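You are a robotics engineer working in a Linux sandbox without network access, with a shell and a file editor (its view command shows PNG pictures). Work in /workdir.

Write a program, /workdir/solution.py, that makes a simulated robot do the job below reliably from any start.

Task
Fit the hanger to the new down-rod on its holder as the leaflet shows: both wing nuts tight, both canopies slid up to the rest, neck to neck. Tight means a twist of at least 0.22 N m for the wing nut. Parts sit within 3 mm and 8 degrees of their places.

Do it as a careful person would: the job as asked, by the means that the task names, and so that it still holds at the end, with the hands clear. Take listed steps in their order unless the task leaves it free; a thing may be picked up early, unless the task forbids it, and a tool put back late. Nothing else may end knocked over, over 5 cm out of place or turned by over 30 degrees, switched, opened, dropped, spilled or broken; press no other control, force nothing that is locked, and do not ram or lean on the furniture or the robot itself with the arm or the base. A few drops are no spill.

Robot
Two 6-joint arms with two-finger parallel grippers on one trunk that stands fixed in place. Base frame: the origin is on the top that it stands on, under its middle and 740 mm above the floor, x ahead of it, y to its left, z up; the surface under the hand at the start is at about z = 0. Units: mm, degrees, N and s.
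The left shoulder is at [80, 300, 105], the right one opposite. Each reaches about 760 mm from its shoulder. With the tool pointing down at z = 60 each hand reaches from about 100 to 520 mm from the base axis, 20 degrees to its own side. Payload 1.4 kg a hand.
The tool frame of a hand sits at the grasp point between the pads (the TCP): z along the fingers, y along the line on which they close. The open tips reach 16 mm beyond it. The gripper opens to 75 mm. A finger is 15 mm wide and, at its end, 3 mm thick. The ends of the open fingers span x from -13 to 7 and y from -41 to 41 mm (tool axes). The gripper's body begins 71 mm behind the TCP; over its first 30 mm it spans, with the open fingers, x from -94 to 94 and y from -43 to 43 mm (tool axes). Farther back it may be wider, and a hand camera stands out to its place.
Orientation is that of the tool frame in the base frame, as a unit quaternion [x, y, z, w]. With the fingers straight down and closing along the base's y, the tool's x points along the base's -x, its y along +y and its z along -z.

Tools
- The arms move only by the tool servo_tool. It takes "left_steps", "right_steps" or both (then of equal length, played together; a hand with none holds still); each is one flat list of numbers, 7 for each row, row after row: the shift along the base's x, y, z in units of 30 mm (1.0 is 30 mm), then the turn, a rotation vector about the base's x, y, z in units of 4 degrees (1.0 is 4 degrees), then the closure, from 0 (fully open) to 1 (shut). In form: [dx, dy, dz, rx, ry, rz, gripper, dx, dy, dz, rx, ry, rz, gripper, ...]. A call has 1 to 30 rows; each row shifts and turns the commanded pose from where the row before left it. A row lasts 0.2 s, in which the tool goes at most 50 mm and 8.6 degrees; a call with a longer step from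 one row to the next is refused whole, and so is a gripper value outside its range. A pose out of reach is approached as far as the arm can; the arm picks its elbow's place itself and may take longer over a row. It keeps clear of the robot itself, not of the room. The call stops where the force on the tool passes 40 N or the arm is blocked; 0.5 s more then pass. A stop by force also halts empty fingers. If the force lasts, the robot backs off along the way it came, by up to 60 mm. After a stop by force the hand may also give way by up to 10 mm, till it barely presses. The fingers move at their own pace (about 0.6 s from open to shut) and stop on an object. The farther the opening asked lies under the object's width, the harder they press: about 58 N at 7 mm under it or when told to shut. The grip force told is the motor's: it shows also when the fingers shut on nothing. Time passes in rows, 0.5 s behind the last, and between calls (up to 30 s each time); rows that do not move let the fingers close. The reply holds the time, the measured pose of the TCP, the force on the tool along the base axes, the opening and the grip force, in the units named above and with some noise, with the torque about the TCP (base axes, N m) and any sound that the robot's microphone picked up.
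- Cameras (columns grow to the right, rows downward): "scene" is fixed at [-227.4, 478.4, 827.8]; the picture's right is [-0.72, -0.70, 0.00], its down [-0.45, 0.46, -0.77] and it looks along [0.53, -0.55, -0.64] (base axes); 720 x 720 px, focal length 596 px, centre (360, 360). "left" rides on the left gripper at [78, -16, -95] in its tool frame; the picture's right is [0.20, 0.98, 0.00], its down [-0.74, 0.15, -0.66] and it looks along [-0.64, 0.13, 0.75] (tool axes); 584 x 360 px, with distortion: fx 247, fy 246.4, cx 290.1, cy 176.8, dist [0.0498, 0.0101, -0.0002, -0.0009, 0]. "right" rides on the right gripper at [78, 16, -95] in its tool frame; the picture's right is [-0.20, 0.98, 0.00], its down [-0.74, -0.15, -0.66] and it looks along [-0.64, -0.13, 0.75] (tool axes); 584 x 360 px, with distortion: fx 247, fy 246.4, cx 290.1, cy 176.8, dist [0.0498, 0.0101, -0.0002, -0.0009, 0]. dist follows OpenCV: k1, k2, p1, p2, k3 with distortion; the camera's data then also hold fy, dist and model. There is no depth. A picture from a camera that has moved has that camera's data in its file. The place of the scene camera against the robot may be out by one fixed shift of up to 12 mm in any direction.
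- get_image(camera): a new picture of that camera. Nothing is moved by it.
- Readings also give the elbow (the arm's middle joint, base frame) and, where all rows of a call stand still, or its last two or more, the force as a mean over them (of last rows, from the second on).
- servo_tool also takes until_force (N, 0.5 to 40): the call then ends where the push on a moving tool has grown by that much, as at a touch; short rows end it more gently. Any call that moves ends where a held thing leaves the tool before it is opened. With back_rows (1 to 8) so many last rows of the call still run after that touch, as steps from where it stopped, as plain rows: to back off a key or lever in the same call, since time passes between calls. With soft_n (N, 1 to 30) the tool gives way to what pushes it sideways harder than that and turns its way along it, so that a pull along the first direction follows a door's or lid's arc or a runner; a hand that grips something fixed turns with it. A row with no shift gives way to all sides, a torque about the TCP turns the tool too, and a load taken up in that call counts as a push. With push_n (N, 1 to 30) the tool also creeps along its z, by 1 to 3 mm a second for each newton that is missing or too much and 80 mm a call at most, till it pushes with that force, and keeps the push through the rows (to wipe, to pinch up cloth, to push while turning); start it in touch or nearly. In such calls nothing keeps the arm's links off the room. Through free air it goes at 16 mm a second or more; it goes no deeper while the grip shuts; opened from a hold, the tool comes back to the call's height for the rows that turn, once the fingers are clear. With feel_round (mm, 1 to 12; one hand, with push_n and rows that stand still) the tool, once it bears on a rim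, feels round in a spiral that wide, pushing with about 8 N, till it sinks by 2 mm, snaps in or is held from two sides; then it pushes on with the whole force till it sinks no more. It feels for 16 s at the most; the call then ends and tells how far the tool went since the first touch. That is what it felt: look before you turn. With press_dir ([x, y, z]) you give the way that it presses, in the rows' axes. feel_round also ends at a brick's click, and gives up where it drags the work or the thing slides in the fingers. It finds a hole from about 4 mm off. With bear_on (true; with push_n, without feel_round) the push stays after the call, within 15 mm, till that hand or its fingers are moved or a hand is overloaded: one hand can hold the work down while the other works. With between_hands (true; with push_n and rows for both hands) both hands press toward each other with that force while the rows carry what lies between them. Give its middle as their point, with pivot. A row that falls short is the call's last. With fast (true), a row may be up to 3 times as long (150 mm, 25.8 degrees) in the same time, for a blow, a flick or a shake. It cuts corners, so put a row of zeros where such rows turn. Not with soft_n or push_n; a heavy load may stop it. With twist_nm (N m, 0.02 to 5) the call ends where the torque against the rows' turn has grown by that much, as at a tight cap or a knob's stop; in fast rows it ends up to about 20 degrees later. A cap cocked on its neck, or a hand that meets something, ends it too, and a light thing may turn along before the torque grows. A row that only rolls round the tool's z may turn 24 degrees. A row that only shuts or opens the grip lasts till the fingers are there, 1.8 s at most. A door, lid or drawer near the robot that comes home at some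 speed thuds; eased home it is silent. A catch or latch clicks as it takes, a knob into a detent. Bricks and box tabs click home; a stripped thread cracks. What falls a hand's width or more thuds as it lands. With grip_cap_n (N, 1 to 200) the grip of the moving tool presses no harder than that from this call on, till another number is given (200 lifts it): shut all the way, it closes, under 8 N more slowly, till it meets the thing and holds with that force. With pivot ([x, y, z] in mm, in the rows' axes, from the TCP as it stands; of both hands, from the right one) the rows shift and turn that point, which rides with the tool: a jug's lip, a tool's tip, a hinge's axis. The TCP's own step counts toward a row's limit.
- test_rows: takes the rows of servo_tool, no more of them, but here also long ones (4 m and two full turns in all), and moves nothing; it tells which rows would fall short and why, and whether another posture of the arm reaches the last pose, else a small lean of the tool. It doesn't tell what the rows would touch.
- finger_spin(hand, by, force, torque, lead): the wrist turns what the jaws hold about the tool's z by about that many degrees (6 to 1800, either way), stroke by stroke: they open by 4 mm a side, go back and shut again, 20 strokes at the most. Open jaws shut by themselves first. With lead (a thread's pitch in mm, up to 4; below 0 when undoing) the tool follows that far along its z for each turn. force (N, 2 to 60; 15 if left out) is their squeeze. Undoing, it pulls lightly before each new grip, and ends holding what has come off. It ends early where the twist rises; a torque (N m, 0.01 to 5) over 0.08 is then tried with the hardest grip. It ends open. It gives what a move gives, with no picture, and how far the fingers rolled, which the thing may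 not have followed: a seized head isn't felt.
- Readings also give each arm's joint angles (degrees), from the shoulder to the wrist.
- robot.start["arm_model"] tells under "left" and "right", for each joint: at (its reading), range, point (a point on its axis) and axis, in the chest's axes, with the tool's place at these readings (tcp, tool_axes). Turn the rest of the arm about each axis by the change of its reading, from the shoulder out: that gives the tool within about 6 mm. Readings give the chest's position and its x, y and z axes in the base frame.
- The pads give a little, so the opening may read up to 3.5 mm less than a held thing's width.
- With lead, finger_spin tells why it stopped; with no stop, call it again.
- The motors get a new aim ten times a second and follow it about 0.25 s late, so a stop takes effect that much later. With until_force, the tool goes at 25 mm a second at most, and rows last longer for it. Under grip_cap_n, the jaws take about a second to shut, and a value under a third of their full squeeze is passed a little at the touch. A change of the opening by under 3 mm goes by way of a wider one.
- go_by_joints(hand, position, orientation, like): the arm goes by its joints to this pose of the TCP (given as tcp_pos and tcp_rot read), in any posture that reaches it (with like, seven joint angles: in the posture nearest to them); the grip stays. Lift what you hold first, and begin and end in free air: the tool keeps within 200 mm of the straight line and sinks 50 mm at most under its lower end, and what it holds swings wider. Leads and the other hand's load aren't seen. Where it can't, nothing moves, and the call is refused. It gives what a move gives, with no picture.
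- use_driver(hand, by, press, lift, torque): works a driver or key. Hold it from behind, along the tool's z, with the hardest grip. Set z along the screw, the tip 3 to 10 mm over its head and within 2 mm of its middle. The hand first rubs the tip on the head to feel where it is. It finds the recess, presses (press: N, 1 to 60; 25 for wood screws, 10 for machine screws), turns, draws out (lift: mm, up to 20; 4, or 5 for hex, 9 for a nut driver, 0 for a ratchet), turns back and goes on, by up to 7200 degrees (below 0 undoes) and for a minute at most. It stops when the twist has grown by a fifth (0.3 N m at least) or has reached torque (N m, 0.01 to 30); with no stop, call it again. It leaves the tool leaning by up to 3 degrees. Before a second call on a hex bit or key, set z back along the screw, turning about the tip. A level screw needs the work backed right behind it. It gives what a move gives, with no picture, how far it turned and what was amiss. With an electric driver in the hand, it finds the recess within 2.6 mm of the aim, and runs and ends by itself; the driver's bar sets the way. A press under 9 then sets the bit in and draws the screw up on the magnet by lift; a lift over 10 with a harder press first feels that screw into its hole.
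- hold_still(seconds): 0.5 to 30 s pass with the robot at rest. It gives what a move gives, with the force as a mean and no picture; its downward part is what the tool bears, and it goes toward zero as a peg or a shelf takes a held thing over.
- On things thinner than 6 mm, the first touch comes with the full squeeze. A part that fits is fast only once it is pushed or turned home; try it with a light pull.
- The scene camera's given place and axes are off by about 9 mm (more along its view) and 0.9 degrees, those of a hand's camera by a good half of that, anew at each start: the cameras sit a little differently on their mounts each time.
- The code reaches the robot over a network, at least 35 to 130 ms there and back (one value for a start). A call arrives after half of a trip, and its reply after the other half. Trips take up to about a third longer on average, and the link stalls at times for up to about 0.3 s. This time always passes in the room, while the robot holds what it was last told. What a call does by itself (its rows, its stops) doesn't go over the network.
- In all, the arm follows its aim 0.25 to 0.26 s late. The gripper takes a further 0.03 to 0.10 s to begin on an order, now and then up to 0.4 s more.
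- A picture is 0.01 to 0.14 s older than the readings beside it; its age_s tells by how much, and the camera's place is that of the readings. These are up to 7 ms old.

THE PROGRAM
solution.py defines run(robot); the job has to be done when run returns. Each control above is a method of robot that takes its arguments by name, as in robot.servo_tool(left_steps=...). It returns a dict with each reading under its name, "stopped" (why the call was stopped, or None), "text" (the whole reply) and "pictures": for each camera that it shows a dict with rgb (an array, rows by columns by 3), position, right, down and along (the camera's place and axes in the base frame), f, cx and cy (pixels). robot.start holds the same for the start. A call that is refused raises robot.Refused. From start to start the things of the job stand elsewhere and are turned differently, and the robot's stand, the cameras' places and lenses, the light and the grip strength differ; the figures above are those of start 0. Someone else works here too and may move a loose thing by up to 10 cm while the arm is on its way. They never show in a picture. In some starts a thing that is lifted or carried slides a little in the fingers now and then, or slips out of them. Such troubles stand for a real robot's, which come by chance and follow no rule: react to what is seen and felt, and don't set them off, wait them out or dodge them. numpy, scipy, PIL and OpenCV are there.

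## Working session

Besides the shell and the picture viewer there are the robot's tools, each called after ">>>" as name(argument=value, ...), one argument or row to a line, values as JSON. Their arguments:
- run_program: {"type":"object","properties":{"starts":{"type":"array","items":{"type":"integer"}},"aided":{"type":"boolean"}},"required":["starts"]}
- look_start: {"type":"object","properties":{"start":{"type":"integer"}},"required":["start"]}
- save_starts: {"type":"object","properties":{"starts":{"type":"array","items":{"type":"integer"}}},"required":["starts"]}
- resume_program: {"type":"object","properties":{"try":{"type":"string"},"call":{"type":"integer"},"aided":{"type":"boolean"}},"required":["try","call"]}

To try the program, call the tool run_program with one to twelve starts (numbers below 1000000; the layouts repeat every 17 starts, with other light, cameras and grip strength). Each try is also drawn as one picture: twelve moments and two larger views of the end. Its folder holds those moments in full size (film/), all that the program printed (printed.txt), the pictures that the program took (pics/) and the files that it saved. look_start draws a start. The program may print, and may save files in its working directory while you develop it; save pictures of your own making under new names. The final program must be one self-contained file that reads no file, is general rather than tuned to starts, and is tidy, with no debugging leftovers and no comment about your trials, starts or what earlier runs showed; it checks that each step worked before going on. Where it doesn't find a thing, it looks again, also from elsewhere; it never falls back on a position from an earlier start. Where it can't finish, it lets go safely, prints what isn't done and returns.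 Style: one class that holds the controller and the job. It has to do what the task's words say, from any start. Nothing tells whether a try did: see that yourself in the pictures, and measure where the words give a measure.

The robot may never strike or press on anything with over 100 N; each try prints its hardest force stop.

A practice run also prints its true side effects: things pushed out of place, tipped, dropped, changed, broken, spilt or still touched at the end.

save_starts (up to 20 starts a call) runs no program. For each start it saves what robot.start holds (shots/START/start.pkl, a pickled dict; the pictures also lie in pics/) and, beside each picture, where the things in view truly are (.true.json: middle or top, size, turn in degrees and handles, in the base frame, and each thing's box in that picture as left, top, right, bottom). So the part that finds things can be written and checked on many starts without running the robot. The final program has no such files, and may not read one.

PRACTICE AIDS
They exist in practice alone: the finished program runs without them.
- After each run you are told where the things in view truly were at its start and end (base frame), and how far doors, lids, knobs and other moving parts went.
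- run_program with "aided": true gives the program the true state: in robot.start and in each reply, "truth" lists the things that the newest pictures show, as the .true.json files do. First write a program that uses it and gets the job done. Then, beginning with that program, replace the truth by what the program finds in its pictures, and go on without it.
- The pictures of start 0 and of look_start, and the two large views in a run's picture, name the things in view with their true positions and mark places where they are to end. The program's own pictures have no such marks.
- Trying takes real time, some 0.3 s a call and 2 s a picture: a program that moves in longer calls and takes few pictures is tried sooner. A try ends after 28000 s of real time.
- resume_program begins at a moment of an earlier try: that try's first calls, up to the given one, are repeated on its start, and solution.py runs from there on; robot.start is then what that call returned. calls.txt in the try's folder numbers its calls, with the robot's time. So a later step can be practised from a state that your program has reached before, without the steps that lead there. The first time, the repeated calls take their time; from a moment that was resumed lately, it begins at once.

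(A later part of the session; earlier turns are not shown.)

```bash
cd /workdir; cat src/b_models.py
```

```text
# --------------------------------------------------------------------------
# Solids (boxes and upright cylinders) for clearance checks
# --------------------------------------------------------------------------


def block(x0, x1, y0, y1, z0, z1, frame=np.eye(4), is_round=False):
    """One row: middle, axes, half sizes and whether it is round about its z."""
    low, high = np.array([x0, y0, z0], float), np.array([x1, y1, z1], float)
    return np.r_[apply(frame, (low + high) / 2), frame[:3, :3].T.ravel(), np.abs(high - low) / 2, is_round][None]


def drum(radius, low, high, frame=np.eye(4)):
    return block(-radius, radius, -radius, radius, low, high, frame, True)


def moved(solids, frame):
    axes = solids[:, 3:12].reshape(-1, 3, 3) @ frame[:3, :3].T
    return np.c_[apply(frame, solids[:, :3]), axes.reshape(-1, 9), solids[:, 12:]]


def distances(solids, points):
    """Signed distances (solids, points)."""
    axes = solids[:, 3:12].reshape(-1, 3, 3).astype(np.float32)
    local = np.abs(axes @ points.T.astype(np.float32) - axes @ solids[:, :3, None].astype(np.float32))
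    is_round = solids[:, 15] > 0
    local[is_round, 0] = np.hypot(local[is_round, 0], local[is_round, 1])
    local[is_round, 1] = -1e3
    local -= solids[:, 12:15, None].astype(np.float32)
    return np.sqrt((np.maximum(local, 0) ** 2).sum(1)) + np.minimum(local.max(1), 0)


def screened(solids, eyes, points):
    """Whether any solid, taken as a box, stands between each eye and each point: (eyes, points)."""
    hidden = np.zeros((len(eyes), len(points)), bool)
    for solid in solids.astype(np.float32):
        start, end = (((places - solid[:3]) @ solid[3:12].reshape(3, 3).T).astype(np.float32) for places in (eyes, points))
        pace = 1 / (end - start[:, None] + 1e-4)
        first, second = ((side * solid[12:15] - start[:, None]) * pace for side in (-1, 1))
        enter, leave = np.minimum(first, second).max(2), np.maximum(first, second).min(2)
        hidden |= (enter < leave) & (enter < 1) & (leave > 0)
    return hidden


def beads(start, end, radius, count):
    return np.c_[np.linspace(start, end, count), np.full(count, radius)]


# --------------------------------------------------------------------------
# The gripper, in the tool's frame
# --------------------------------------------------------------------------

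TIP = 16.0
OPEN = 75.0
# Sections of a finger: z, front x, back x, inner and outer face from the jaw's plane.
FINGER = np.array([[-56, 6.2, -86.0, 4.3, 24.0], [-44, 5.8, -63.0, 3.2, 20.9], [-32, 5.8, -47.9, 1.9, 15.9],
                   [-20, 5.7, -36.5, 1.1, 10.8], [-8, 5.4, -25.2, 0.0, 6.8], [4, 5.55, -15.9, 0.0, 4.7],
                   [12, 5.4, -9.1, 0.0, 3.4], [TIP, 5.1, -4.6, 0.0, 2.8]])
BODY_BALLS = np.concatenate([
    beads([-84, -36, -78], [-4, -36, -78], 16, 4), beads([-84, 36, -78], [-4, 36, -78], 16, 4),
    beads([-84, 0, -78], [-4, 0, -78], 16, 4), beads([-44, 0, -105], [-44, 0, -175], 36, 3),
    [[-80, 0, -105, 22]], beads([0, 0, -135], [55, 0, -115], 15, 3)])
LINK_BALLS = ((1, beads([0, 0, 170], [0, 0, 264], 48, 3)), (2, beads([-60, 0, 40], [-60, 0, 245], 42, 5)),
              (3, beads([-40, 0, 10], [0, 0, 74], 42, 3)))


def finger_mesh(width):
    fingers = []
    for side in (-1, 1):
        rings = []
        for z, front, back, inner, outer in FINGER:
            low, high = sorted((side * (width / 2 + inner), side * (width / 2 + outer)))
            rings.append(ring([[back, low], [front, low], [front, high], [back, high]], z))
        fingers.append(loft(rings + [rings[-1] * 0 + rings[-1].mean(0)], HAND))
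    return joined(*fingers)


def gripper_mask(view, tool, width):
    """Where the gripper covers its own camera's picture."""
    mask = np.zeros(view.rgb.shape[:2], np.uint8)
    roots = [box(-60, 8, *sorted((side * width / 2, side * (width / 2 + 27))), -68, -47) for side in (-1, 1)]
    for quad in project(view, apply(tool, joined(finger_mesh(width), *roots).quads)):
        cv2.fillConvexPoly(mask, np.round(quad.clip(-2000, 2000) * 8).astype(np.int32), 1, shift=3)
    mask[int(project(view, apply(tool, [[-5, -40, -60], [-5, 40, -60]]))[:, 1].min()) - 12:] = 1
    return cv2.dilate(mask, cv2.getStructuringElement(cv2.MORPH_ELLIPSE, (5, 5)))


def finger_balls():
    """Balls (x, y from the jaw's plane, z, radius) over one finger."""
    balls = []
    for z in (TIP, 13, 10, 6, 2, -3, -9, -16, -24, -33, -44, -56, -64):
        front, back, inner, outer = (np.interp(z, FINGER[:, 0], column) for column in FINGER.T[1:])
        count = int((front - back) / (4 + (TIP - z) / 5)) + 2
        balls += [beads([back, y, z], [front, y, z], max(0, -z - 3) / 16, count) for y in (inner, outer)]
    return np.concatenate(balls)


FINGER_BALLS = finger_balls()


def gripper_balls(hand, width):
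    finger = FINGER_BALLS + [0, width / 2, 0, 0]
    camera = [[85, -18 if hand == "left" else 18, -103, 20]]
    return np.concatenate([finger, finger * [1, -1, 1, 1], BODY_BALLS, camera])


# --------------------------------------------------------------------------
# The bench, in a frame on the table under the holder's outer pocket
# --------------------------------------------------------------------------

PITCH = 64.0
HOLDER_TOP = 40.0
POCKET_DEPTH = 5.5
REST_END = -221.0


def plate_with_hole(x, y0, y1, low, high, hole, floor, material):
    """A block of half width x with an upright hole down to the floor; the hole's outline starts towards +x."""
    middle, count = hole.mean(0), len(hole)
    corners = np.array([[x, middle[1]], [x, y1], [-x, y1], [-x, middle[1]], [-x, y0], [x, y0], [x, middle[1]]])
    marks = np.round(np.array([0, 0.14, 0.36, 0.5, 0.64, 0.86, 1]) * count)
    rim = np.stack([np.interp(np.arange(count), marks, column) for column in corners.T], 1)
    rings = [ring(hole, low), ring(rim, low), ring(rim, high), ring(hole, high), ring(hole, floor)]
    return loft(rings + [ring(rim, low) if floor == low else ring(hole * 0 + middle, floor)], material)


def bench_models():
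    """The mesh and the solids of the holder, the tray, the racks and the peg board."""
    boxes = [(-26, 26, -207, -92, 0, 8), (-26, 26, REST_END, -207, 0, 43), (-174.8, 70, 86.1, 236.1, 0, 8),
             (-143, -127, -214, 46, 0, 3), (-168.3, -152.5, -505, -315, 0, 3), (65, 78, -632, -448, 0, 77.5)]
    meshes = [plate_with_hole(26, low, high, 0, HOLDER_TOP, circle(9, 6) + [0, y], HOLDER_TOP - 0.1, WOOD)
              for y, low, high in ((0, -32, 26), (-PITCH, -92, -32))]
    meshes[0].materials[-6:] = OTHER
    solids = [block(-26, 26, -92, 26, 0, HOLDER_TOP)]
    for side in (-1, 1):
        boxes += [(*sorted((side * 10.5, side * 20)), REST_END, -207, 43, 54),
                  (-166.8, -133, 157.1 + side * 38, 165.1 + side * 38, 8, 16),
                  (-179.3, -141.5, -418 + side * 95.4, -402 + side * 95.4, 0, 8)]
        boxes += [(x, x + 7.6, -418 + side * 95.4, -402 + side * 95.4, 8, 16) for x in (-179.3, -149.1)]
        boxes += [(-151, -119, -88 + side * y, -80 + side * y, 0, 12) for y in (48, 92)]
        cup, peg = pose((39.5, 161.1 + side * 38, 0)), pose((65, -540 + side * 54, 52), turn(Y, -81))
        meshes += [placed(tube(12, 8.8, 8, 11.5, WOOD, 16), cup),
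                   placed(lathe([(8.5, 0), (8.5, 56), (0, 56)], WOOD, 16), peg)]
        solids += [drum(12, 0, 11.5, cup), drum(9, 0, 57, peg)]
    solids += [block(*sizes) for sizes in boxes]
    return joined(*meshes, *[box(*sizes) for sizes in boxes]), np.concatenate(solids)


BENCH_MESH, WOODEN_SOLIDS = bench_models()
# The leaflet on its stand, the wall with its window, and the test board with its lamp, motor and leads.
ROOM_SOLIDS = np.concatenate([
    block(-4, 25, -215, 215, 0, 305, pose((66, -157, 76), turn(Y, 21))), block(120, 275, -340, 26, 76, 200),
    block(55, 275, -380, 66, 58, 80), block(66, 275, -365, -325, 0, 60), block(66, 275, 11, 51, 0, 60),
    block(270, 400, -1200, 1200, 0, 900), block(198, 275, -1200, 330, 142, 182), block(240, 275, -1200, 330, 180, 900),
    block(5, 242, 379, 1200, 0, 13), drum(25, 0, 114, pose((31, 404, 0))), drum(101, 0, 74, pose((152, 478, 0))),
    block(60, 175, 455, 600, 0, 175), block(5, 80, 430, 1200, 0, 90), block(60, 275, 590, 1200, 0, 400),
    block(-255, -35, 320, 1200, 0, 14)])
BENCH_SOLIDS = np.r_[WOODEN_SOLIDS, ROOM_SOLIDS]
ROBOT_SOLIDS = np.concatenate([drum(55, 0, 60), block(-120, 35, -35, 35, 0, 1000)]
                              + [drum(60, 0, 150, pose((60, y, 0))) for y in (-300, 300)]
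                              + [block(20, 100, y - 102, y + 102, 0, 5) for y in (-300, 300)])


# --------------------------------------------------------------------------
# The parts, each in a frame at its middle with z along its bore or shank
# --------------------------------------------------------------------------


def bolt_mesh():
    return joined(lathe([(0, -21), (7.45, -21), (7.45, -16.1), (0, -16.1)], STEEL, 6),
                  lathe([(3.85, -16.1), (3.85, 20.1), (3.1, 20.9), (0, 20.9)], STEEL, 14))


def strap_mesh():
    halves = [plate_with_hole(12.9, *sorted((0, side * 47)), -1.3, 1.3, circle(4.55, 16) + [0, side * PITCH / 2],
                              -1.3, STEEL) for side in (-1, 1)]
    return placed(joined(*halves), pose(rotation=turn(Z, 90)))


def reel_mesh():
    return lathe([(6.9, -8.6), (20.1, -8.6), (20.1, -7.6), (15.6, -2), (15.6, 2), (20.1, 7.6), (20.1, 8.6),
                  (6.9, 8.6), (6.9, -8.6), (20.1, -8.6)], RUBBER, 28)


def nut_mesh():
    edge = np.array([[7.3, -7.8], [18.4, 0.1], [19.3, 5.7], [17.2, 8.8], [12.1, 8.2], [5.9, -0.7]])
    middle = edge * 0 + edge.mean(0)
    wing = loft([ring(middle, -1.8), ring(edge, -1.8), ring(edge, 1.8), ring(middle, 1.8)], BRASS)
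    return joined(tube(7.55, 4.3, -8.7, -0.4, BRASS, 18),
                  *[placed(wing, pose(rotation=turn(Z, angle) @ turn(X, 90))) for angle in (0, 180)])


def rod_mesh():
    radius, meshes = 9.35, []
    for x in (-ROD_HOLE, ROD_HOLE):
        flat = circle(4.25, 14)
        rim = np.c_[flat + [x, 0], np.sqrt(radius ** 2 - flat[:, 1] ** 2) + 0.05]
        hole = loft([rim, rim * 0 + [x, 0, radius + 0.3]], OTHER)
        hole.edges = np.stack([rim, np.roll(rim, -1, 0)], 1)
        out, inward = unit(hole.edges.mean(1) * [0, 1, 1]), unit([x, 0, radius] - hole.edges.mean(1))
        hole.sides = np.stack([unit(out + 0.35 * inward), unit(out - 0.35 * inward)], 1)
        meshes += [hole, placed(hole, pose(rotation=turn(X, 180)))]
    return joined(placed(tube(radius, 8.4, -150.2, 150.2, BROWN), pose(rotation=turn(Y, 90))), *meshes)


DOME = [(13.7, -8.4), (27.6, -2), (35.2, 6.1), (39.35, 17.2), (40, 21)]
CANOPY_PROFILE = np.array([(10.4, -26), (13.7, -26), *DOME, (40, 25.5), (38.35, 25.5),
                           *[(radius - 1.6, z + 1) for radius, z in DOME[:0:-1]], (10.4, -6.9), (10.4, -26), (13.7, -26)])
TILTS = np.arange(-37.5, 60.1, 7.5)


def pad_point(tilt, depth):
    """The point of the pad that lies depth above the finger's lowest point, with the camera tilted down by tilt."""
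    aside, _, down = turn(Y, -tilt)
    corners = np.array([[FINGER[-1, 1], 0, TIP], [FINGER[-1, 2], 0, TIP]])
    low, high = corners[np.argsort(-corners @ down)]
    share = min(0.5, 0.45 * depth / max((low - high) @ down, 1e-6))
    return ((low + share * (high - low)) @ aside) * aside + (low @ down - depth) * down


def pinching(point, closing, down, tilt, depth):
    """The tool pose that comes along down, tilted about the closing direction, and reaches depth past the point."""
    return pose(point, np.c_[np.cross(closing, down), closing, down] @ turn(Y, -tilt)) @ pose(-pad_point(tilt, depth))


def canopy_mesh():
    band = lathe([(38.8, 20), (40.15, 20), (40.15, 23.05), (38.8, 23.05)], BRASS, 36)
    return joined(lathe(CANOPY_PROFILE, BROWN, 36), band)


def canopy_holds():
    """Tool poses in the canopy's frame that pinch its rim or its neck and keep clear of the rest, with their widths."""
    wall = cKDTree(np.concatenate([np.linspace(a, b, 12) for a, b in zip(CANOPY_PROFILE, CANOPY_PROFILE[1:])]))
    holds = []
    for side in (-1, 1):
        for tilt in TILTS:
            rim = pinching((39.2, -side * np.interp(tilt, (0, 60), (-2, 5)), 20), side * X, -Z, tilt, 4.5)
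            neck = pinching((0, 0, -21), side * Y, -X, tilt, 7)
            for tool, width, opening, least in ((rim, 3.0, 15, 2.5), (neck, 27.0, 30.5, 1.6)):
                balls = gripper_balls("left", opening)
                x, y, z = apply(tool, balls[:, :3]).T
                if (wall.query(np.c_[np.hypot(x, y), z])[0] - balls[:, 3]).min() > least:
                    holds += [(pose(rotation=turn(Z, angle)) @ tool, width) for angle in range(0, 360, 15)]
    return holds


def pinches_round(heights, width, depths, count=24):
    """Pinches (point, closing direction, width, depth of the fingertips under the point) across a round part."""
    return [[0, 0, z, *direction, 0, width, depth] for z in heights for direction in circle(1, count) for depth in depths]


def kind_of(name, mass, mesh, solids, balls, pinches, turns, flips, rests, spare=(), holds=(), slack=9, force=200,
            contrast=1.0):
    """turns and flips give the part's symmetry; rests are its tilts about x and y when it lies on a flat top.

    Spare pinches serve only to fetch it out of an awkward place.
    """
    rotations = [turn(Z, angle) @ turn(X, flip) for angle in np.arange(turns) * 360 / turns for flip in (0, 180)[:1 + flips]]
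    corners = np.unique(mesh.quads.reshape(-1, 3).round(2), axis=0)
    rests = [turn([*tilt, 0]) for tilt in rests]
    return Record(name=name, mass=mass, mesh=mesh, solids=np.concatenate(solids), balls=np.array(balls, float),
                  corners=corners, surface=surface_points(mesh, 3000), pinches=np.reshape(pinches, (-1, 8)), all_pinches=np.array([*pinches, *spare], float),
                  holds=list(holds), slack=slack, force=force, contrast=contrast, turns=turns, flips=flips,
                  radius=np.linalg.norm(corners, axis=1).max(),
                  symmetries=np.array([pose(rotation=rotation) for rotation in rotations]),
                  rests=[pose((0, 0, -(corners @ rest[2]).min()), rest) for rest in rests])


def thing_of(kind, frame, spread):
    """A part as it is known to lie, with what has been done to it."""
    return Record(kind=kind, frame=frame, spread=spread, moves=0, replans=0, pushes=0, hanging=False, plan=None)


def unspun(kind, frame, like):
    """The frame of a round part, turned about its bore to be as near as can be to the other frame."""
    if kind.turns <= 6:
        return frame
    return pose(frame[:3, 3], turn_onto(like[:3, 2], frame[:3, 2]) @ like[:3, :3])


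def nearest_rest(kind, frame):
    """How a part that is let go at this frame is likely to come to lie on the mat."""
    rests = np.concatenate([rest @ kind.symmetries for rest in kind.rests])
    rest = rests[(rests[:, 2, :3] @ frame[2, :3]).argmax()]
    return pose((*frame[:2, 3], rest[2, 3]), turn_onto(frame[:3, :3] @ rest[2, :3], Z) @ frame[:3, :3])


ROD_HOLE = 135.2
ALONG_X = pose(rotation=turn(Y, 90))
BOLT = kind_of("bolt", 0.015, bolt_mesh(), [drum(7.5, -21, -16), drum(4, -16, 21)], beads(-14 * Z, 14 * Z, 8, 3),
               pinches_round((2, 10), 7.8, (3.5, 9)), 6, False, [(0, 0), (94.2, 0)],
               spare=pinches_round((-8, 17), 7.8, (3.5,)))
STRAP = kind_of("strap", 0.03, strap_mesh(), [block(-47, 47, -13, 13, -1.5, 1.5)],
                np.r_[beads([-45, -11, 0], [45, -11, 0], 3, 9), beads([-45, 11, 0], [45, 11, 0], 3, 9)],
                [[x, 0, 0, 0, side, 0, 26, 1.4] for x in (-14, -7, 0, 7, 14) for side in (-1, 1)], 2, True, [(0, 0)],
                spare=[[x, 0, 0, 0, side, 0, 26, 1.4] for x in (-35, -28, -21, 21, 28, 35) for side in (-1, 1)])
BUSH = kind_of("bush", 0.01, tube(6.4, 4.45, -9.1, 9.1, BRASS, 18), [drum(6.5, -9.3, 9.3)], beads(-4 * Z, 4 * Z, 8, 2),
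               pinches_round((0,), 13, (2, 5)), 24, True, [(0, 0), (90, 0)],
               spare=pinches_round((-5, 5), 13, (2,)) + 6 * [[0, 0, 0, 0, 0, side, 18.4, 2] for side in (-1, 1)])
ROD = kind_of("rod", 0.08, rod_mesh(), [drum(9.5, -150, 150, ALONG_X)], beads(-145 * X, 145 * X, 10.5, 22),
              [[x, 0, 0, 0, *direction, 19, 6] for x in (-75, -55, -35, 35, 55, 75) for direction in circle(1, 24)],
              2, True, [(0, 0)], spare=[[0, 0, 0, 0, *direction, 19, 6] for direction in circle(1, 24)])
REEL = kind_of("reel", 0.015, reel_mesh(), [drum(20, -9, 9)], np.c_[ring(circle(12, 8), 0), np.full(8, 11)],
               pinches_round((0,), 40, (8,)), 24, True, [(0, 0), (90, 0)], contrast=0.55,
               spare=pinches_round((-5, 5), 40, (3,))
               + [[*place, 0, 0, 0, side, 17.2, 3] for place in circle(13, 8) for side in (-1, 1)])
WASHER = kind_of("washer", 0.005, tube(11.95, 4.45, -0.8, 0.8, STEEL), [drum(12, -1, 1)],
                 np.c_[ring(circle(10, 8), 0), np.full(8, 2.5)], pinches_round((0,), 24, (0.9,)), 24, True, [(0, 0)],
                 force=12)
NUT = kind_of("wing nut", 0.01, nut_mesh(), [drum(7.5, -9, -0.5), block(-19.5, 19.5, -2, 2, -4, 9)],
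              [[0, 0, -3, 8], [-13, 0, 3, 7], [13, 0, 3, 7]],
              [[0, 0, -4.5, 0, side, 0, 15, 3] for side in (-1, 1)]
              + [[0, 0, -4.5, side, 0, 0, 38.6, 3] for side in (-1, 1)], 2, False, [(0, 0), (123, 0), (90, 0)],
              spare=[[x, 0, 3.5, 0, side, 0, 3.6, 3] for x in (-14, 14) for side in (-1, 1)]
              + [[0, 0, 4, side, 0, 0, 38.6, 3] for side in (-1, 1)])
CANOPY = kind_of("canopy", 0.05, canopy_mesh(),
                 [drum(13.7, -26, -8), drum(24, -8, -3.5), drum(32, -3.5, 3), drum(40, 3, 26)],
                 np.r_[np.c_[ring(circle(25, 10), 12), np.full(10, 17)], [[0, 0, -14, 17]]],
                 [], 24, False, [(0, 0), (56.7, 0), (180, 0)], holds=canopy_holds(), slack=12,
                 spare=pinches_round((-22, -17), 27, (3,))
                 + [[*39.2 * out, 23.5, *side * out, 0, 3, 3] for out in circle(1, 36) for side in (-1, 1)])
KINDS = (CANOPY, ROD, STRAP, REEL, WASHER, BOLT, NUT, BUSH)


# --------------------------------------------------------------------------
# The leaflet's steps
# --------------------------------------------------------------------------

LEAD = 1.25
BOLT_TOP = 76.5
ROD_HEIGHT = 52.5
ROD_END = -PITCH - ROD_HOLE - 150.2
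NUT_HEIGHT = 76.0


def target_of(frames, entry=0.0, marks=((0, 0, 0),), bolts=(), way=-Z, approach=18.0, sweep=0, care=1.0,
              any_way_round=True):
    """Where a part goes: it meets its place entry before home, going along way; marks are the mouths of its bores."""
    return Record(frames=frames, entry=entry, marks=np.array(marks, float), bolts=bolts, way=way, approach=approach,
                  sweep=sweep, care=care, any_way_round=any_way_round)


def on_mat(frames, any_way_round=True):
    return target_of(frames, care=0, any_way_round=any_way_round)


def in_pocket(bolt):
    floor = HOLDER_TOP - POCKET_DEPTH
    return target_of([pose((0, -PITCH * bolt, floor + 21))], POCKET_DEPTH, [(0, -PITCH * bolt, floor)])


def over_bolts(bolts, bottom, height, aside=0.0):
    marks = np.array([(0, -PITCH * bolt, bottom) for bolt in bolts])
    return target_of([pose(marks.mean(0) + (0, aside, height / 2), turn(Z, 90))], BOLT_TOP - bottom, marks, bolts)


def on_thread(bolt, sweep):
    frames = [pose((0, -PITCH * bolt, NUT_HEIGHT), turn(Z, yaw)) for yaw in range(0, 180, 15)]
    bottom = NUT_HEIGHT - 8.7
    return target_of(frames, BOLT_TOP - bottom, [(0, -PITCH * bolt, bottom)], (bolt,), sweep=sweep, care=0.3)


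def on_rod(rim_first, home=True):
    """A canopy's place on the rod: home, or only so far on that it hangs safely."""
    middle = (REST_END - 25.6 - 52 * (not rim_first)) if home else ROD_END + (38 if rim_first else 8)
    mouth = middle + (-6.9 if rim_first else 26)
    frame = pose((0, middle, ROD_HEIGHT), turn(X, -90 if rim_first else 90))
    return target_of([frame], mouth - ROD_END, [(0, mouth, ROD_HEIGHT)], way=Y, approach=45 if rim_first else 18, care=0.5)


STEPS = [Record(name=name, kind=kind, targets=targets) for name, kind, targets in (
    ("the outer bolt", BOLT, [in_pocket(0)]),
    ("the inner bolt", BOLT, [in_pocket(1)]),
    ("the lower strap", STRAP, [over_bolts((0, 1), HOLDER_TOP, 3)]),
    ("the bush", BUSH, [over_bolts((0,), 43, 18.6)]),
    ("the rod", ROD, [over_bolts((1,), 43, 19, -ROD_HOLE)]),
    ("the reel", REEL, [over_bolts((0,), 43, 18)]),
    ("the upper strap", STRAP, [over_bolts((0, 1), 62, 3)]),
    ("the outer washer", WASHER, [over_bolts((0,), 65.3, 2)]),
    ("the inner washer", WASHER, [over_bolts((1,), 65.3, 2)]),
    ("the inner wing nut", NUT, [on_thread(1, sweep) for sweep in (150, 120, 105)]),
    ("the outer wing nut", NUT, [on_thread(0, sweep) for sweep in (150, 120, 105)]),
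    ("the first canopy", CANOPY, [on_rod(True), on_rod(True, home=False)]),
    ("the second canopy", CANOPY, [on_rod(False), on_rod(False, home=False)]))]
```

```bash
cd /workdir; cat an/tw.py; cat lg.py; cat probe.py; cat drive.py; grep -n "nut\|twist\|started\|TROUBLE" runs/022_start526/log.txt | head -150
```

```text
import re,sys,glob
for d in sorted(glob.glob(f'/workdir/runs/{sys.argv[1]}*')):
    out=[]; seq=[]; h=None; n=0
    for l in open(d+'/log.txt'):
        m=re.search(r' nut (\d+) (\d) \[(.*)\] (\S+)',l); t=re.search(r' twist (\S+) (\S+) (\S+)',l)
        if m or 'CHECK' in l:
            if seq and (len(seq)>1 or seq[0][1]>.1):
                n+=1
                if n<=int(sys.argv[2]): out.append(f'  {" ".join(h)} w{seq[0][2]:.0f}>{seq[-1][2]:.1f}: '+' '.join(f'{s[0]:.0f}:{100*s[1]:.0f}' for s in seq))
            seq=[]
            if m: h=(l.split()[0],m[1],m[3].split()[2],m[4][:3])
        if t: seq.append(tuple(map(float,t.groups())))
    print(d[-3:]); print('\n'.join(out).replace("'",""))
# usage: lg.py run a b [regex]  (default: no look/refine/grip lines)
import sys,re
run,a,b=sys.argv[1],int(sys.argv[2]),int(sys.argv[3]); pat=sys.argv[4] if len(sys.argv)>4 else None; out=[]
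for l in open(f'/workdir/runs/{run}/log.txt'):
    m=re.match(r'#(\d+) t\d+ c\d+ +(.*)',l)
    if m and a<=int(m[1])<=b and (re.search(pat,m[2]) if pat else not re.match('look|refine|grip|CHECK',m[2])):
        out.append(m[1]+' '+re.sub(r' +',' ',m[2].split(' sd ')[0]).replace('depth','d').replace('push','p').replace('True','T').replace('False','F').replace('((','(').replace('),',',').replace('[ ','['))
print(' | '.join(out))
import sys; sys.path.insert(0,'/workdir')
from lib import *
import resource,pickle,json,glob,os,re,time
np.set_printoptions(linewidth=200,suppress=True,precision=2)
LS=[-150,150,-250,150,150,50,0,-450,50,150,-400,-100,-100,150,50,-250,50]
def start_no(): return int(re.search(r'start(\d+)',os.getcwd()).group(1))
def origin(k): return np.array([460-50*(k%17==10),LS[k%17]+164,0.])
def truth_of(k):
    T={}
    for f in glob.glob(f'/workdir/shots/{k%17}/pics/*.true.json'):
        for t in json.load(open(f))['things']: T[(t['name'],tuple(t['centre']))]=t
    return [t for t in T.values() if 'size' in t and 'plug' not in t['name'] and 'leaflet' not in t['name']]
KIND={'hanger bolt':BOLT,'hanger strap':STRAP,'brass bush':BUSH,'new down-rod':ROD,'rubber reel':REEL,'wide washer':WASHER,'wing nut':NUT,'new canopy':CANOPY}
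KINDS_BY={k.name:k for k in KIND.values()}
def true_things(k):
    out=[]
    for t in truth_of(k):
        kind=KIND[t['name']]; plain=t['tilt'] in ((90,) if kind is CANOPY else (0,1))
        out.append(Record(kind=kind,frame=pose(np.array(t['centre'])-origin(k)+[0,0,{ROD:.5}.get(0,0)] if 0 else np.array(t['centre'])-origin(k),turn(Z,t['yaw']+30*(kind is BOLT))),spread=spread_of(2,2,.7,.5,.5,2),plain=plain,done=False,staged=False))
    for t in out:
        if t.kind is CANOPY and not t.plain: t.frame=pose(t.frame[:3,3],t.frame[:3,:3]@turn(Y,56.7*SIGN.get(k%17,1)))
    return out
SIGN={}
class Counter:
    def __init__(s,robot,n=0): s.r=robot; s.n=n; s.start=robot.start; s.Refused=getattr(robot,'Refused',Exception); s.texts=open('texts.txt','a'); s.truth={}
    def __getattr__(s,name):
        def f(**k):
            s.n+=1; r=getattr(s.r,name)(**k)
            for t in r.get('truth') or []: s.truth[(t['name'],tuple(t.get('centre',())))]=t
            if r.get('truth'): json.dump(list(s.truth.values()),open('truth.json','w'))
            if name!='get_image': s.texts.write(f'#{s.n} {name} { {a:(b if "steps" not in a else len(b)//7) for a,b in k.items()} }\n{r.get("text")}\n'); s.texts.flush()
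            return r
        return f
class Pk(pickle.Pickler):
    def persistent_id(s,o): return o.name if isinstance(o,Record) and hasattr(o,'pinches') else 'Y' if o is Y else None
class Unpk(pickle.Unpickler):
    def persistent_load(s,n): return Y if n=='Y' else KINDS_BY[n]
def save(o,f):
    with open(f,'wb') as h: Pk(h).dump(o)
def unsave(f):
    with open(f,'rb') as h: return Unpk(h).load()
class Dev(HangerFitter):
    def __init__(s,robot):
        s.logf=open('log.txt','a'); s.t0=time.process_time()
        if robot.start.get('time_s',0)>0.5:
            src,n=open('/workdir/resume.txt').read().split(); s.__dict__.update(unsave(f'/workdir/runs/{src}/ck{int(n):04d}.pk')); s.robot=Counter(robot,int(n)); s.resumed=True; s.upgrade()
        else: s.resumed=False; super().__init__(Counter(robot))
    def upgrade(s):
        if 'fitted' not in s.__dict__:
            done=[t for t in s.things if t.done]; s.fitted=[None]*13
            for k,st in enumerate(STEPS):
                c=[t for t in done if t.kind is st.kind]
                if c: s.fitted[k]=min(c,key=lambda t:np.linalg.norm(t.frame[:3,3]-st.targets[0].frames[0][:3,3])); done=[t for t in done if t is not s.fitted[k]]
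            for t in s.things: t.moves=t.replans=0; t.hanging=False; t.plan=getattr(t,'plan',None)
            s.misses,s.upset,s.setbacks,s.last_seen=[],False,0,None; s.__dict__.pop('bolts'); s.__dict__.pop('rod')
            for a in s.arms.values(): a.expected=a.reading; a.trimming=.5; a.lens=lens_of(s.robot.get_image(camera=a.name)['pictures'][a.name])
    def get_ready(s):
        if not s.resumed: super().get_ready(); s.say('stand',s.errors[:3]+np.r_[origin(start_no())[:2],0])
    def trim(s,arm):
        root=ROOTS[arm.name]; unit_sag=gravity_torques(arm.joints,[(6,1.0,arm.load.grip[:3,3] if arm.load else np.zeros(3))])
        with open('sag.txt','a') as f: print(json.dumps([s.robot.n,arm.name,arm.load.thing.kind.name if arm.load else '',difference(arm.reading,arm.expected).round(2).tolist(),(arm.joints-joints_for(root,arm.expected)).round(3).tolist(),unit_sag.round(3).tolist(),arm.way.tolist()]),file=f)
        super().trim(arm)
    def say(s,*a):
        a=[round(float(x),2) if isinstance(x,(float,np.floating)) else x for x in a]
        print(f'#{s.robot.n} t{s.reply.get("time_s",0):.0f} c{time.process_time()-s.t0:.0f}',*a,file=s.logf,flush=True)
    def checkpoint(s,tag=''):
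        d={k:v for k,v in s.__dict__.items() if k not in('robot','logf','t0','resumed','last','fits','views')}; d['reply']={k:v for k,v in s.reply.items() if k!='pictures'}
        save(d,'ck%04d.pk'%s.robot.n); s.say('CHECKPOINT',tag,'rss',resource.getrusage(resource.RUSAGE_SELF).ru_maxrss//1024)
    def look(s,arm):
        v=super().look(arm); v.n=s.robot.n; v.hand=arm.name; s.keep(v); s.say('look',arm.name[0],int(v.anchored),v.found.share,int(v.found.total),v.found.loose); return v
    def keep(s,v):
        arm=s.arms[v.hand]
        save(Record(jpg=cv2.imencode('.png',v.rgb)[1],lens=v.lens,camera=v.camera,tool=v.tool,width=v.width,hand=v.hand,n=v.n,anchored=v.anchored,things=s.things,load=arm.load,links={h:link_frames(s.root(a),s.posture(a)) for h,a in s.arms.items()},stand=s.stand()),'v%04d.pk'%v.n)
    def refine(s,arm,thing,view,*a,**k):
        f=thing.frame; ok=super().refine(arm,thing,view,*a,**k); s.say('  refine',thing.kind.name,ok,s.last.share,int(s.last.total),difference(s.last.frame,f),thing.frame[:3,3]); s.keep(view); return ok
    def refine_grip(s,arm,view,*a,**k):
        f=arm.load.grip; ok=super().refine_grip(arm,view,*a,**k); s.say('  grip',ok,[(round(x.share,2),int(x.total)) for x in s.fits].__repr__().replace('np.float64',''),difference(arm.load.grip,f),'sd',np.linalg.norm(arm.load.spread,axis=1)); s.keep(view); return ok
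import sys; sys.path.insert(0,'/workdir')
from probe import *
import traceback
def run(robot):
    s=Dev(robot); k=start_no(); s.troubles=0; s.patience=8
    try: s.do_job(); s.say('END')
    except Exception: s.say(traceback.format_exc()); print(traceback.format_exc()[-300:])
    print('fitted',sum(map(bool,s.fitted)),'troubles',s.troubles)
50:#101 t265 c94 found wing nut [-217.95   65.27    8.77] 0.84 False
51:#101 t265 c94 found wing nut [65.35 97.66 16.73] 0.86 False
332:#338 t658 c153 TROUBLE Missing washer
367:#373 t723 c163 CHECKPOINT the inner wing nut rss 341
368:#373 t723 c164 PLAN wing nut left 1.22 9.2 False 38.6 [0. 0. 1.] [  0. -64.  76.] 150
370:#375 t730 c165   refine wing nut True 0.9 112 [ 0.26  1.04  0.15  0.18 -0.12  0.11] [-217.7    66.28    8.88]
372:#377 t733 c165   refine wing nut True 0.85 137 [ 0.17  0.15  0.2   0.18 -0.06 -0.24] [-217.68   66.28    8.99]
387:#390 t752 c167 started [ 0.01 -1.12 -1.81]
389:#393 t758 c168   refine wing nut True 0.7 118 [-0.21 -0.23 -0.09  0.13  0.1   1.65] [  0.29 -63.94  83.35]
390:#393 t758 c168 nut 0 0 [  0.29 -63.94  83.35] 92.1
392:#398 t769 c169   refine wing nut True 0.82 146 [-0.18  0.22 -0.06 -0.17 -0.09  0.05] [  0.17 -63.81  83.  ]
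393:#398 t769 c169 nut 1 0 [  0.17 -63.81  83.  ] 91.86
395:#403 t780 c169   refine wing nut True 0.69 112 [-0.09 -0.15 -0.    0.13 -0.46 -2.22] [  0.12 -63.9   82.69]
396:#403 t780 c169 nut 2 0 [  0.12 -63.9   82.69] 89.7
398:#409 t792 c170   refine wing nut True 0.76 149 [-0.03  0.02  0.05 -0.04 -0.24 -0.36] [  0.09 -63.88  82.41]
399:#409 t792 c170 nut 3 0 [  0.09 -63.88  82.41] 91.38
401:#414 t803 c171   refine wing nut True 0.72 104 [-0.09 -0.23  0.01  0.09 -0.61 -0.71] [  0.04 -64.01  82.11]
402:#414 t803 c171 nut 4 0 [  0.04 -64.01  82.11] 91.2
404:#419 t814 c172   refine wing nut True 0.78 153 [-0.04  0.03  0.02 -0.14 -0.15 -2.4 ] [  0.01 -64.    81.81]
405:#419 t814 c172 nut 5 0 [  0.01 -64.    81.81] 88.1
407:#425 t825 c172   refine wing nut True 0.7 118 [ 0.04 -0.05  0.11  0.42  0.19  3.54] [  0.03 -64.03  81.58]
408:#425 t825 c172 nut 6 0 [  0.03 -64.03  81.58] 95.54
410:#430 t836 c173   refine wing nut True 0.8 142 [-0.09 -0.03 -0.08 -0.29 -0.16  2.54] [ -0.03 -64.04  81.2 ]
411:#430 t836 c173 nut 7 0 [ -0.03 -64.04  81.2 ] 94.45
413:#435 t847 c174   refine wing nut True 0.72 112 [ 0.03 -0.05  0.1   0.38  0.22  2.65] [ -0.01 -64.07  80.94]
414:#435 t847 c174 nut 8 0 [ -0.01 -64.07  80.94] 93.79
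416:#440 t858 c175   refine wing nut True 0.76 148 [-0.01  0.19  0.03 -0.25 -0.21  0.81] [ -0.02 -63.96  80.64]
417:#440 t858 c175 nut 9 0 [ -0.02 -63.96  80.64] 92.11
419:#445 t870 c176   refine wing nut True 0.73 103 [-0.1  -0.06  0.01  0.09 -0.62 -0.31] [ -0.09 -64.    80.33]
420:#445 t870 c176 nut 10 0 [ -0.09 -64.    80.33] 91.81
422:#450 t881 c176   refine wing nut True 0.79 149 [ 0.01  0.06 -0.03 -0.06 -0.26  0.23] [ -0.08 -63.96  80.  ]
423:#450 t881 c176 nut 11 0 [ -0.08 -63.96  80.  ] 92.18
425:#455 t892 c177   refine wing nut True 0.65 110 [ 0.02 -0.04  0.12  0.25  0.02  0.5 ] [ -0.07 -63.99  79.77]
426:#455 t892 c177 nut 12 0 [ -0.07 -63.99  79.77] 91.77
428:#460 t904 c178   refine wing nut True 0.79 151 [-0.04 -0.1  -0.1  -0.31 -0.42 -1.28] [ -0.1  -64.05  79.39]
429:#460 t904 c178 nut 13 0 [ -0.1  -64.05  79.39] 90.97
431:#465 t915 c179   refine wing nut True 0.74 121 [ 0.09 -0.14  0.19  0.26 -0.07 -3.99] [ -0.04 -64.13  79.19]
432:#465 t915 c179 nut 14 0 [ -0.04 -64.13  79.19] 88.07
434:#471 t927 c180   refine wing nut True 0.77 148 [-0.    0.1  -0.01 -0.12 -0.18 -0.19] [ -0.04 -64.07  78.89]
435:#471 t927 c180 nut 15 0 [ -0.04 -64.07  78.89] 90.92
437:#476 t938 c180   refine wing nut True 0.74 106 [-0.12 -0.01 -0.04  0.08 -0.69 -1.23] [ -0.13 -64.07  78.55]
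438:#476 t938 c181 nut 16 0 [ -0.13 -64.07  78.55] 90.16
440:#481 t948 c181   refine wing nut True 0.78 158 [-0.05  0.06 -0.11 -0.13 -0.22 -2.54] [ -0.16 -64.04  78.18]
441:#481 t948 c181 nut 17 0 [ -0.16 -64.04  78.18] 89.53
443:#487 t960 c182   refine wing nut True 0.7 114 [-0.01 -0.01  0.06  0.18 -0.6   1.29] [ -0.17 -64.04  77.91]
444:#487 t960 c182 nut 18 0 [ -0.17 -64.04  77.91] 92.53
446:#492 t971 c183   refine wing nut True 0.79 152 [-0.06 -0.03 -0.08 -0.13 -0.48 -0.36] [ -0.21 -64.05  77.54]
447:#492 t971 c183 nut 19 0 [ -0.21 -64.05  77.54] 91.71
449:#497 t982 c184   refine wing nut True 0.7 108 [ 0.01 -0.03  0.05  0.35 -0.53 -0.44] [ -0.21 -64.07  77.26]
450:#497 t982 c184 nut 20 0 [ -0.21 -64.07  77.26] 91.63
452:#502 t993 c185   refine wing nut True 0.78 155 [-0.07  0.28 -0.06 -0.26 -0.31 -3.14] [ -0.26 -63.91  76.91]
453:#502 t993 c185 nut 21 0 [ -0.26 -63.91  76.91] 88.85
455:#508 t1004 c185   refine wing nut True 0.72 112 [ 0.03 -0.16  0.07  0.25 -0.66  0.54] [ -0.24 -64.    76.65]
456:#508 t1004 c185 nut 22 0 [ -0.24 -64.    76.65] 92.53
458:#513 t1015 c186   refine wing nut True 0.76 154 [ 0.18  0.14  0.13 -0.22 -0.32 -3.09] [ -0.13 -63.92  76.42]
459:#513 t1015 c186 nut 23 0 [ -0.13 -63.92  76.42] 89.46
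461:#519 t1028 c187   refine wing nut True 0.78 109 [ 0.07 -0.19  0.15  0.5  -0.37  0.71] [ -0.09 -64.03  76.2 ]
462:#519 t1028 c187 nut 24 0 [ -0.09 -64.03  76.2 ] 92.82
463:#522 t1033 c187 twist 90.1 0.11 14.2 3.5
464:#523 t1034 c187 twist 89.1 0.14 14.2 4.7
465:#524 t1035 c187 twist 87.25 0.22 14.2 5.9
466:#525 t1036 c187 twist 84.91 0.24 14.2 6.73
467:#526 t1038 c187 twist 82.22 0.25 14.2 7.3
468:#527 t1039 c187 twist 79.38 0.25 14.2 7.71
469:#528 t1040 c187 twist 76.05 0.28 14.2 8.04
470:#529 t1042 c187 twist 72.37 0.27 14.2 8.12
471:#530 t1043 c187 twist 68.76 0.26 14.2 8.03
472:#531 t1044 c187 twist 64.99 0.25 14.1 7.98
473:#532 t1046 c187 twist 61.21 0.18 13.9 7.84
474:#533 t1047 c187 twist 57.21 0.15 13.4 7.7
475:#534 t1048 c187 twist 53.21 0.08 13.3 7.45
476:#535 t1050 c187 twist 49.74 0.14 12.8 7.2
477:#536 t1051 c187 twist 46.84 0.25 12.7 7.22
478:#537 t1052 c188 twist 44.05 0.34 12.7 7.52
479:#538 t1053 c188 twist 40.66 0.28 12.7 7.87
480:#539 t1055 c188 twist 37.31 0.33 12.8 7.93
481:#540 t1056 c188 twist 33.98 0.33 12.8 8.01
482:#541 t1058 c188 twist 30.75 0.32 12.8 8.09
483:#542 t1059 c188 twist 27.54 0.3 12.8 8.23
484:#543 t1060 c188 twist 24.03 0.37 12.8 8.37
485:#544 t1062 c188 twist 20.64 0.31 12.8 8.36
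486:#545 t1063 c188 twist 17.3 0.34 12.8 8.42
487:#546 t1065 c188 twist 13.98 0.32 12.8 8.5
488:#547 t1066 c188 twist 10.53 0.37 12.8 8.59
489:#548 t1068 c188 twist 6.98 0.39 12.8 8.61
490:#549 t1069 c188 twist 3.49 0.33 12.8 8.59
492:#552 t1074 c189   refine wing nut True 0.77 150 [-0.28 -0.78 -0.08 -0.42 -0.29 24.6 ] [ -0.26 -64.48  75.84]
493:#552 t1074 c189 nut 25 0 [ -0.26 -64.48  75.84] 118.11
494:#555 t1080 c189 twist 114.96 -0.01 37.6 3.5
495:#556 t1081 c189 twist 111.72 0.01 37.6 3.76
496:#557 t1082 c189 twist 108.83 0.09 37.6 3.89
497:#558 t1084 c189 twist 105.61 0.13 37.6 4.19
498:#559 t1085 c189 twist 102.65 0.15 37.6 4.33
499:#560 t1086 c189 twist 99.81 0.16 37.6 4.6
500:#561 t1087 c189 twist 96.82 0.22 37.6 4.93
501:#562 t1088 c189 twist 93.45 0.21 37.6 5.19
502:#563 t1090 c189 twist 89.74 0.11 37.6 5.25
503:#564 t1091 c189 twist 85.24 -0.01 37.6 5.15
504:#565 t1092 c189 twist 80.65 -0.04 37.6 4.65
505:#566 t1093 c189 twist 76.64 -0.04 37.6 4.1
506:#567 t1094 c189 twist 73.33 -0.01 37.6 3.85
507:#568 t1096 c189 twist 69.71 -0.03 37.6 3.94
508:#569 t1097 c189 twist 66.2 -0.06 37.6 3.88
509:#570 t1098 c189 twist 62.79 -0.05 37.6 3.88
510:#571 t1099 c189 twist 59.27 -0.01 37.6 3.92
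511:#572 t1100 c189 twist 55.84 0.02 37.6 3.91
512:#573 t1102 c189 twist 52.55 0.01 37.6 3.95
513:#574 t1103 c189 twist 49.26 0.05 37.6 4.05
514:#575 t1104 c189 twist 45.83 0.08 37.6 4.16
515:#576 t1105 c189 twist 43.05 0.15 37.6 4.19
516:#577 t1106 c189 twist 40.12 0.18 37.6 4.55
517:#578 t1108 c189 twist 37.0 0.21 37.6 4.84
518:#579 t1109 c189 twist 33.76 0.23 37.6 5.03
519:#580 t1110 c189 twist 29.89 0.14 37.6 5.16
520:#581 t1111 c189 twist 25.11 -0.06 37.6 4.97
521:#582 t1113 c189 twist 20.69 -0.08 37.6 4.33
522:#583 t1114 c189 twist 16.99 -0.06 37.6 3.87
523:#584 t1115 c189 twist 13.57 -0.05 37.6 3.77
524:#585 t1116 c189 twist 10.27 -0.03 37.6 3.81
525:#586 t1118 c190 twist 6.79 -0.04 37.6 3.91
526:#587 t1119 c190 twist 3.33 0.02 37.6 3.92
528:#590 t1124 c190   refine wing nut True 0.75 114 [0.31 0.41 0.37 0.43 0.17 3.44] [ -0.06 -64.25  75.68]
529:#590 t1124 c190 nut 26 0 [ -0.06 -64.25  75.68] 96.76
530:#593 t1129 c190 twist 73.0 0.16 14.0 3.5
531:#594 t1130 c190 twist 70.59 0.19 14.0 4.49
532:#595 t1132 c190 twist 68.07 0.21 14.0 5.04
533:#596 t1133 c190 twist 64.83 0.2 14.0 5.52
534:#597 t1134 c190 twist 61.22 0.15 14.0 5.65
535:#598 t1135 c190 twist 56.87 0.02 14.0 5.6
536:#599 t1136 c190 twist 52.21 -0.03 14.0 5.17
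537:#600 t1138 c191 twist 48.35 -0.09 14.0 4.59
538:#601 t1139 c191 twist 44.95 0.02 14.0 4.41
539:#602 t1140 c191 twist 41.35 0.0 14.0 4.46
540:#603 t1141 c191 twist 38.01 -0.02 14.0 4.41
541:#604 t1143 c191 twist 34.8 -0.02 14.0 4.5
542:#605 t1144 c191 twist 31.23 0.0 14.0 4.64
543:#606 t1145 c191 twist 27.94 0.01 14.0 4.6
544:#607 t1146 c191 twist 24.59 0.0 14.0 4.71
545:#608 t1147 c191 twist 20.96 0.03 14.0 4.78
546:#609 t1149 c191 twist 17.64 0.07 14.0 4.72
547:#610 t1150 c191 twist 14.45 0.09 13.9 4.81
548:#611 t1151 c191 twist 11.32 0.16 13.9 4.96
549:#612 t1152 c191 twist 8.06 0.2 13.9 5.15
550:#613 t1154 c191 twist 4.85 0.18 13.9 5.27
551:#614 t1155 c191 twist 1.26 0.17 13.7 5.41
553:#617 t1160 c192   refine wing nut True 0.77 149 [ 0.06  0.26  0.27 -0.54 -0.49 24.91] [ -0.04 -64.1   75.52]
554:#617 t1160 c192 nut 27 0 [ -0.04 -64.1   75.52] 116.16
555:#620 t1166 c192 twist 114.15 0.02 37.3 3.5
556:#621 t1167 c192 twist 111.48 0.08 37.3 4.07
557:#622 t1168 c192 twist 108.35 0.12 37.3 4.48
```

```bash
cd /workdir; grep -i "sound\|heard\|crack\|click\|thud" runs/022_start*/texts.txt | cut -c1-200 | sort | uniq -c | sort -rn | head -20; awk '/^#53[0-6] /{f=1} /^#537 /{f=0} f' runs/022_start526/texts.txt | grep -v "^right\|chest\|elbow\|joint" | cut -c1-220 | head -60; python lg.py 022_start526 590 1700 ' ?^nut |TROUBLE' | cut -c1-2500
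```

```text
      1 runs/022_start516/texts.txt:heard: thud
#530 servo_tool {'left_steps': 4}
time_s: 1043.1
left_tcp_pos: [458.1, 149.3, 86.7]
left_tcp_rot: [0.294, 0.945, -0.045, 0.134]
left_contact_force: [-1.2, -0.8, 2.3]
left_mean force: [0.43, -1.19, 3.72]
left_torque: [0.06, -0.02, 0.35]
left_gripper_width: 14.2
left_gripper_force: 49.9
#531 servo_tool {'left_steps': 4}
time_s: 1044.5
left_tcp_pos: [458.2, 149.5, 86.8]
left_tcp_rot: [0.325, 0.935, -0.049, 0.132]
left_contact_force: [-5.4, 2.2, -0.4]
left_mean force: [-6.33, 1.51, -0.23]
left_torque: [0.0, -0.08, 0.34]
left_gripper_width: 14.1
left_gripper_force: 50.0
#532 servo_tool {'left_steps': 4}
time_s: 1045.9
left_tcp_pos: [458.2, 150.0, 86.3]
left_tcp_rot: [0.356, 0.924, -0.052, 0.131]
left_contact_force: [-5.7, 1.4, 0.6]
left_mean force: [-6.26, 1.31, -0.1]
left_torque: [0.03, -0.07, 0.27]
left_gripper_width: 13.9
left_gripper_force: 50.1
#533 servo_tool {'left_steps': 3}
time_s: 1047.1
left_tcp_pos: [457.4, 148.2, 86.3]
left_tcp_rot: [0.39, 0.91, -0.055, 0.128]
left_contact_force: [-6.2, 1.8, -0.2]
left_mean force: [-5.9, 1.48, 0.42]
left_torque: [-0.01, -0.04, 0.24]
left_gripper_width: 13.4
left_gripper_force: 49.7
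#534 servo_tool {'left_steps': 3}
time_s: 1048.3
left_tcp_pos: [458.4, 150.3, 86.4]
left_tcp_rot: [0.42, 0.897, -0.058, 0.126]
left_contact_force: [-6.7, 1.6, -0.3]
left_mean force: [-6.51, 1.67, -0.05]
left_torque: [-0.03, -0.04, 0.17]
left_gripper_width: 13.3
left_gripper_force: 49.5
#535 servo_tool {'left_steps': 3}
time_s: 1049.5
left_tcp_pos: [458.5, 150.4, 86.7]
left_tcp_rot: [0.447, 0.884, -0.062, 0.124]
left_contact_force: [-3.9, 0.8, 0.2]
left_mean force: [-5.13, 1.21, -0.15]
left_torque: [-0.09, -0.05, 0.23]
left_gripper_width: 12.8
left_gripper_force: 50.0
#536 servo_tool {'left_steps': 3}
time_s: 1050.8
left_tcp_pos: [458.2, 150.1, 86.7]
left_tcp_rot: [0.47, 0.872, -0.064, 0.121]
left_contact_force: [-2.2, -0.8, 0.5]
left_mean force: [-4.57, 1.4, 0.0]
590 nut 26 0 [-0.06 -64.25 75.68] 96.76 | 617 nut 27 0 [-0.04 -64.1 75.52] 116.16 | 655 nut 28 0 [0.07 -63.98 75.3 ] 92.79 | 683 nut 29 0 [0.15 -63.93 75.22] 114.18 | 719 nut 30 0 [0.34 -63.97 75.13] 94.68 | 747 nut 31 0 [0.4 -63.95 75.02] 115.34 | 785 nut 32 0 [0.54 -64.01 74.89] 93.73 | 812 nut 33 0 [0.59 -64.02 74.8 ] 114.09 | 849 nut 34 0 [0.85 -64.01 74.82] 95.61 | 876 nut 35 0 [0.8 -63.99 74.71] 115.6 | 914 nut 36 0 [0.9 -63.97 74.53] 91.99 | 942 nut 37 0 [0.99 -63.92 74.55] 115.22 | 979 nut 38 0 [1.08 -63.98 74.28] 92.91 | 1007 nut 39 0 [1.2 -63.85 74.29] 115.67 | 1043 nut 40 0 [1.38 -63.88 74.18] 94.65 | 1071 nut 41 0 [1.45 -63.87 74.17] 113.63 | 1107 nut 42 0 [1.57 -63.96 74.01] 95.8 | 1135 nut 43 0 [1.62 -63.93 73.94] 114.71 | 1172 nut 44 0 [1.78 -63.93 73.85] 94.67 | 1200 nut 45 0 [1.93 -64.06 73.87] 67.1 | 1220 nut 46 0 [2.18 -64.14 74.05] 91.69 | 1248 nut 47 0 [2.11 -63.95 73.82] 113.09 | 1284 nut 48 0 [2.21 -64.03 73.63] 96.47 | 1312 nut 49 0 [2.22 -63.84 73.48] 114.09 | 1349 nut 50 0 [2.35 -63.95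 73.33] 94.26 | 1377 nut 51 0 [2.39 -63.84 73.21] 113.22 | 1413 nut 52 0 [2.57 -63.77 73.11] 96.07 | 1440 nut 53 0 [2.61 -63.79 73. ] 114.21 | 1477 nut 54 0 [2.74 -63.95 72.87] 93.58 | 1505 nut 55 0 [2.88 -63.81 72.91] 113.73 | 1541 nut 56 0 [3.16 -64.04 72.95] 96.38 | 1569 nut 57 0 [3.29 -63.95 72.91] 112.37 | 1605 nut 58 0 [3.06 -64. 72.3 ] 98.01 | 1610 nut 59 1 [3.06 -64. 71.97] 92.02 | 1611 TROUBLE Missing wing nut | 1656 nut 0 1 [0.42 -63.81 82.52] 90.44 | 1657 TROUBLE Missing wing nut
```

```bash
cd /workdir/an; python show.py 022_start526 519 552 590 617 plain r=45 s=420 c=4
```

```text
(no output)
```

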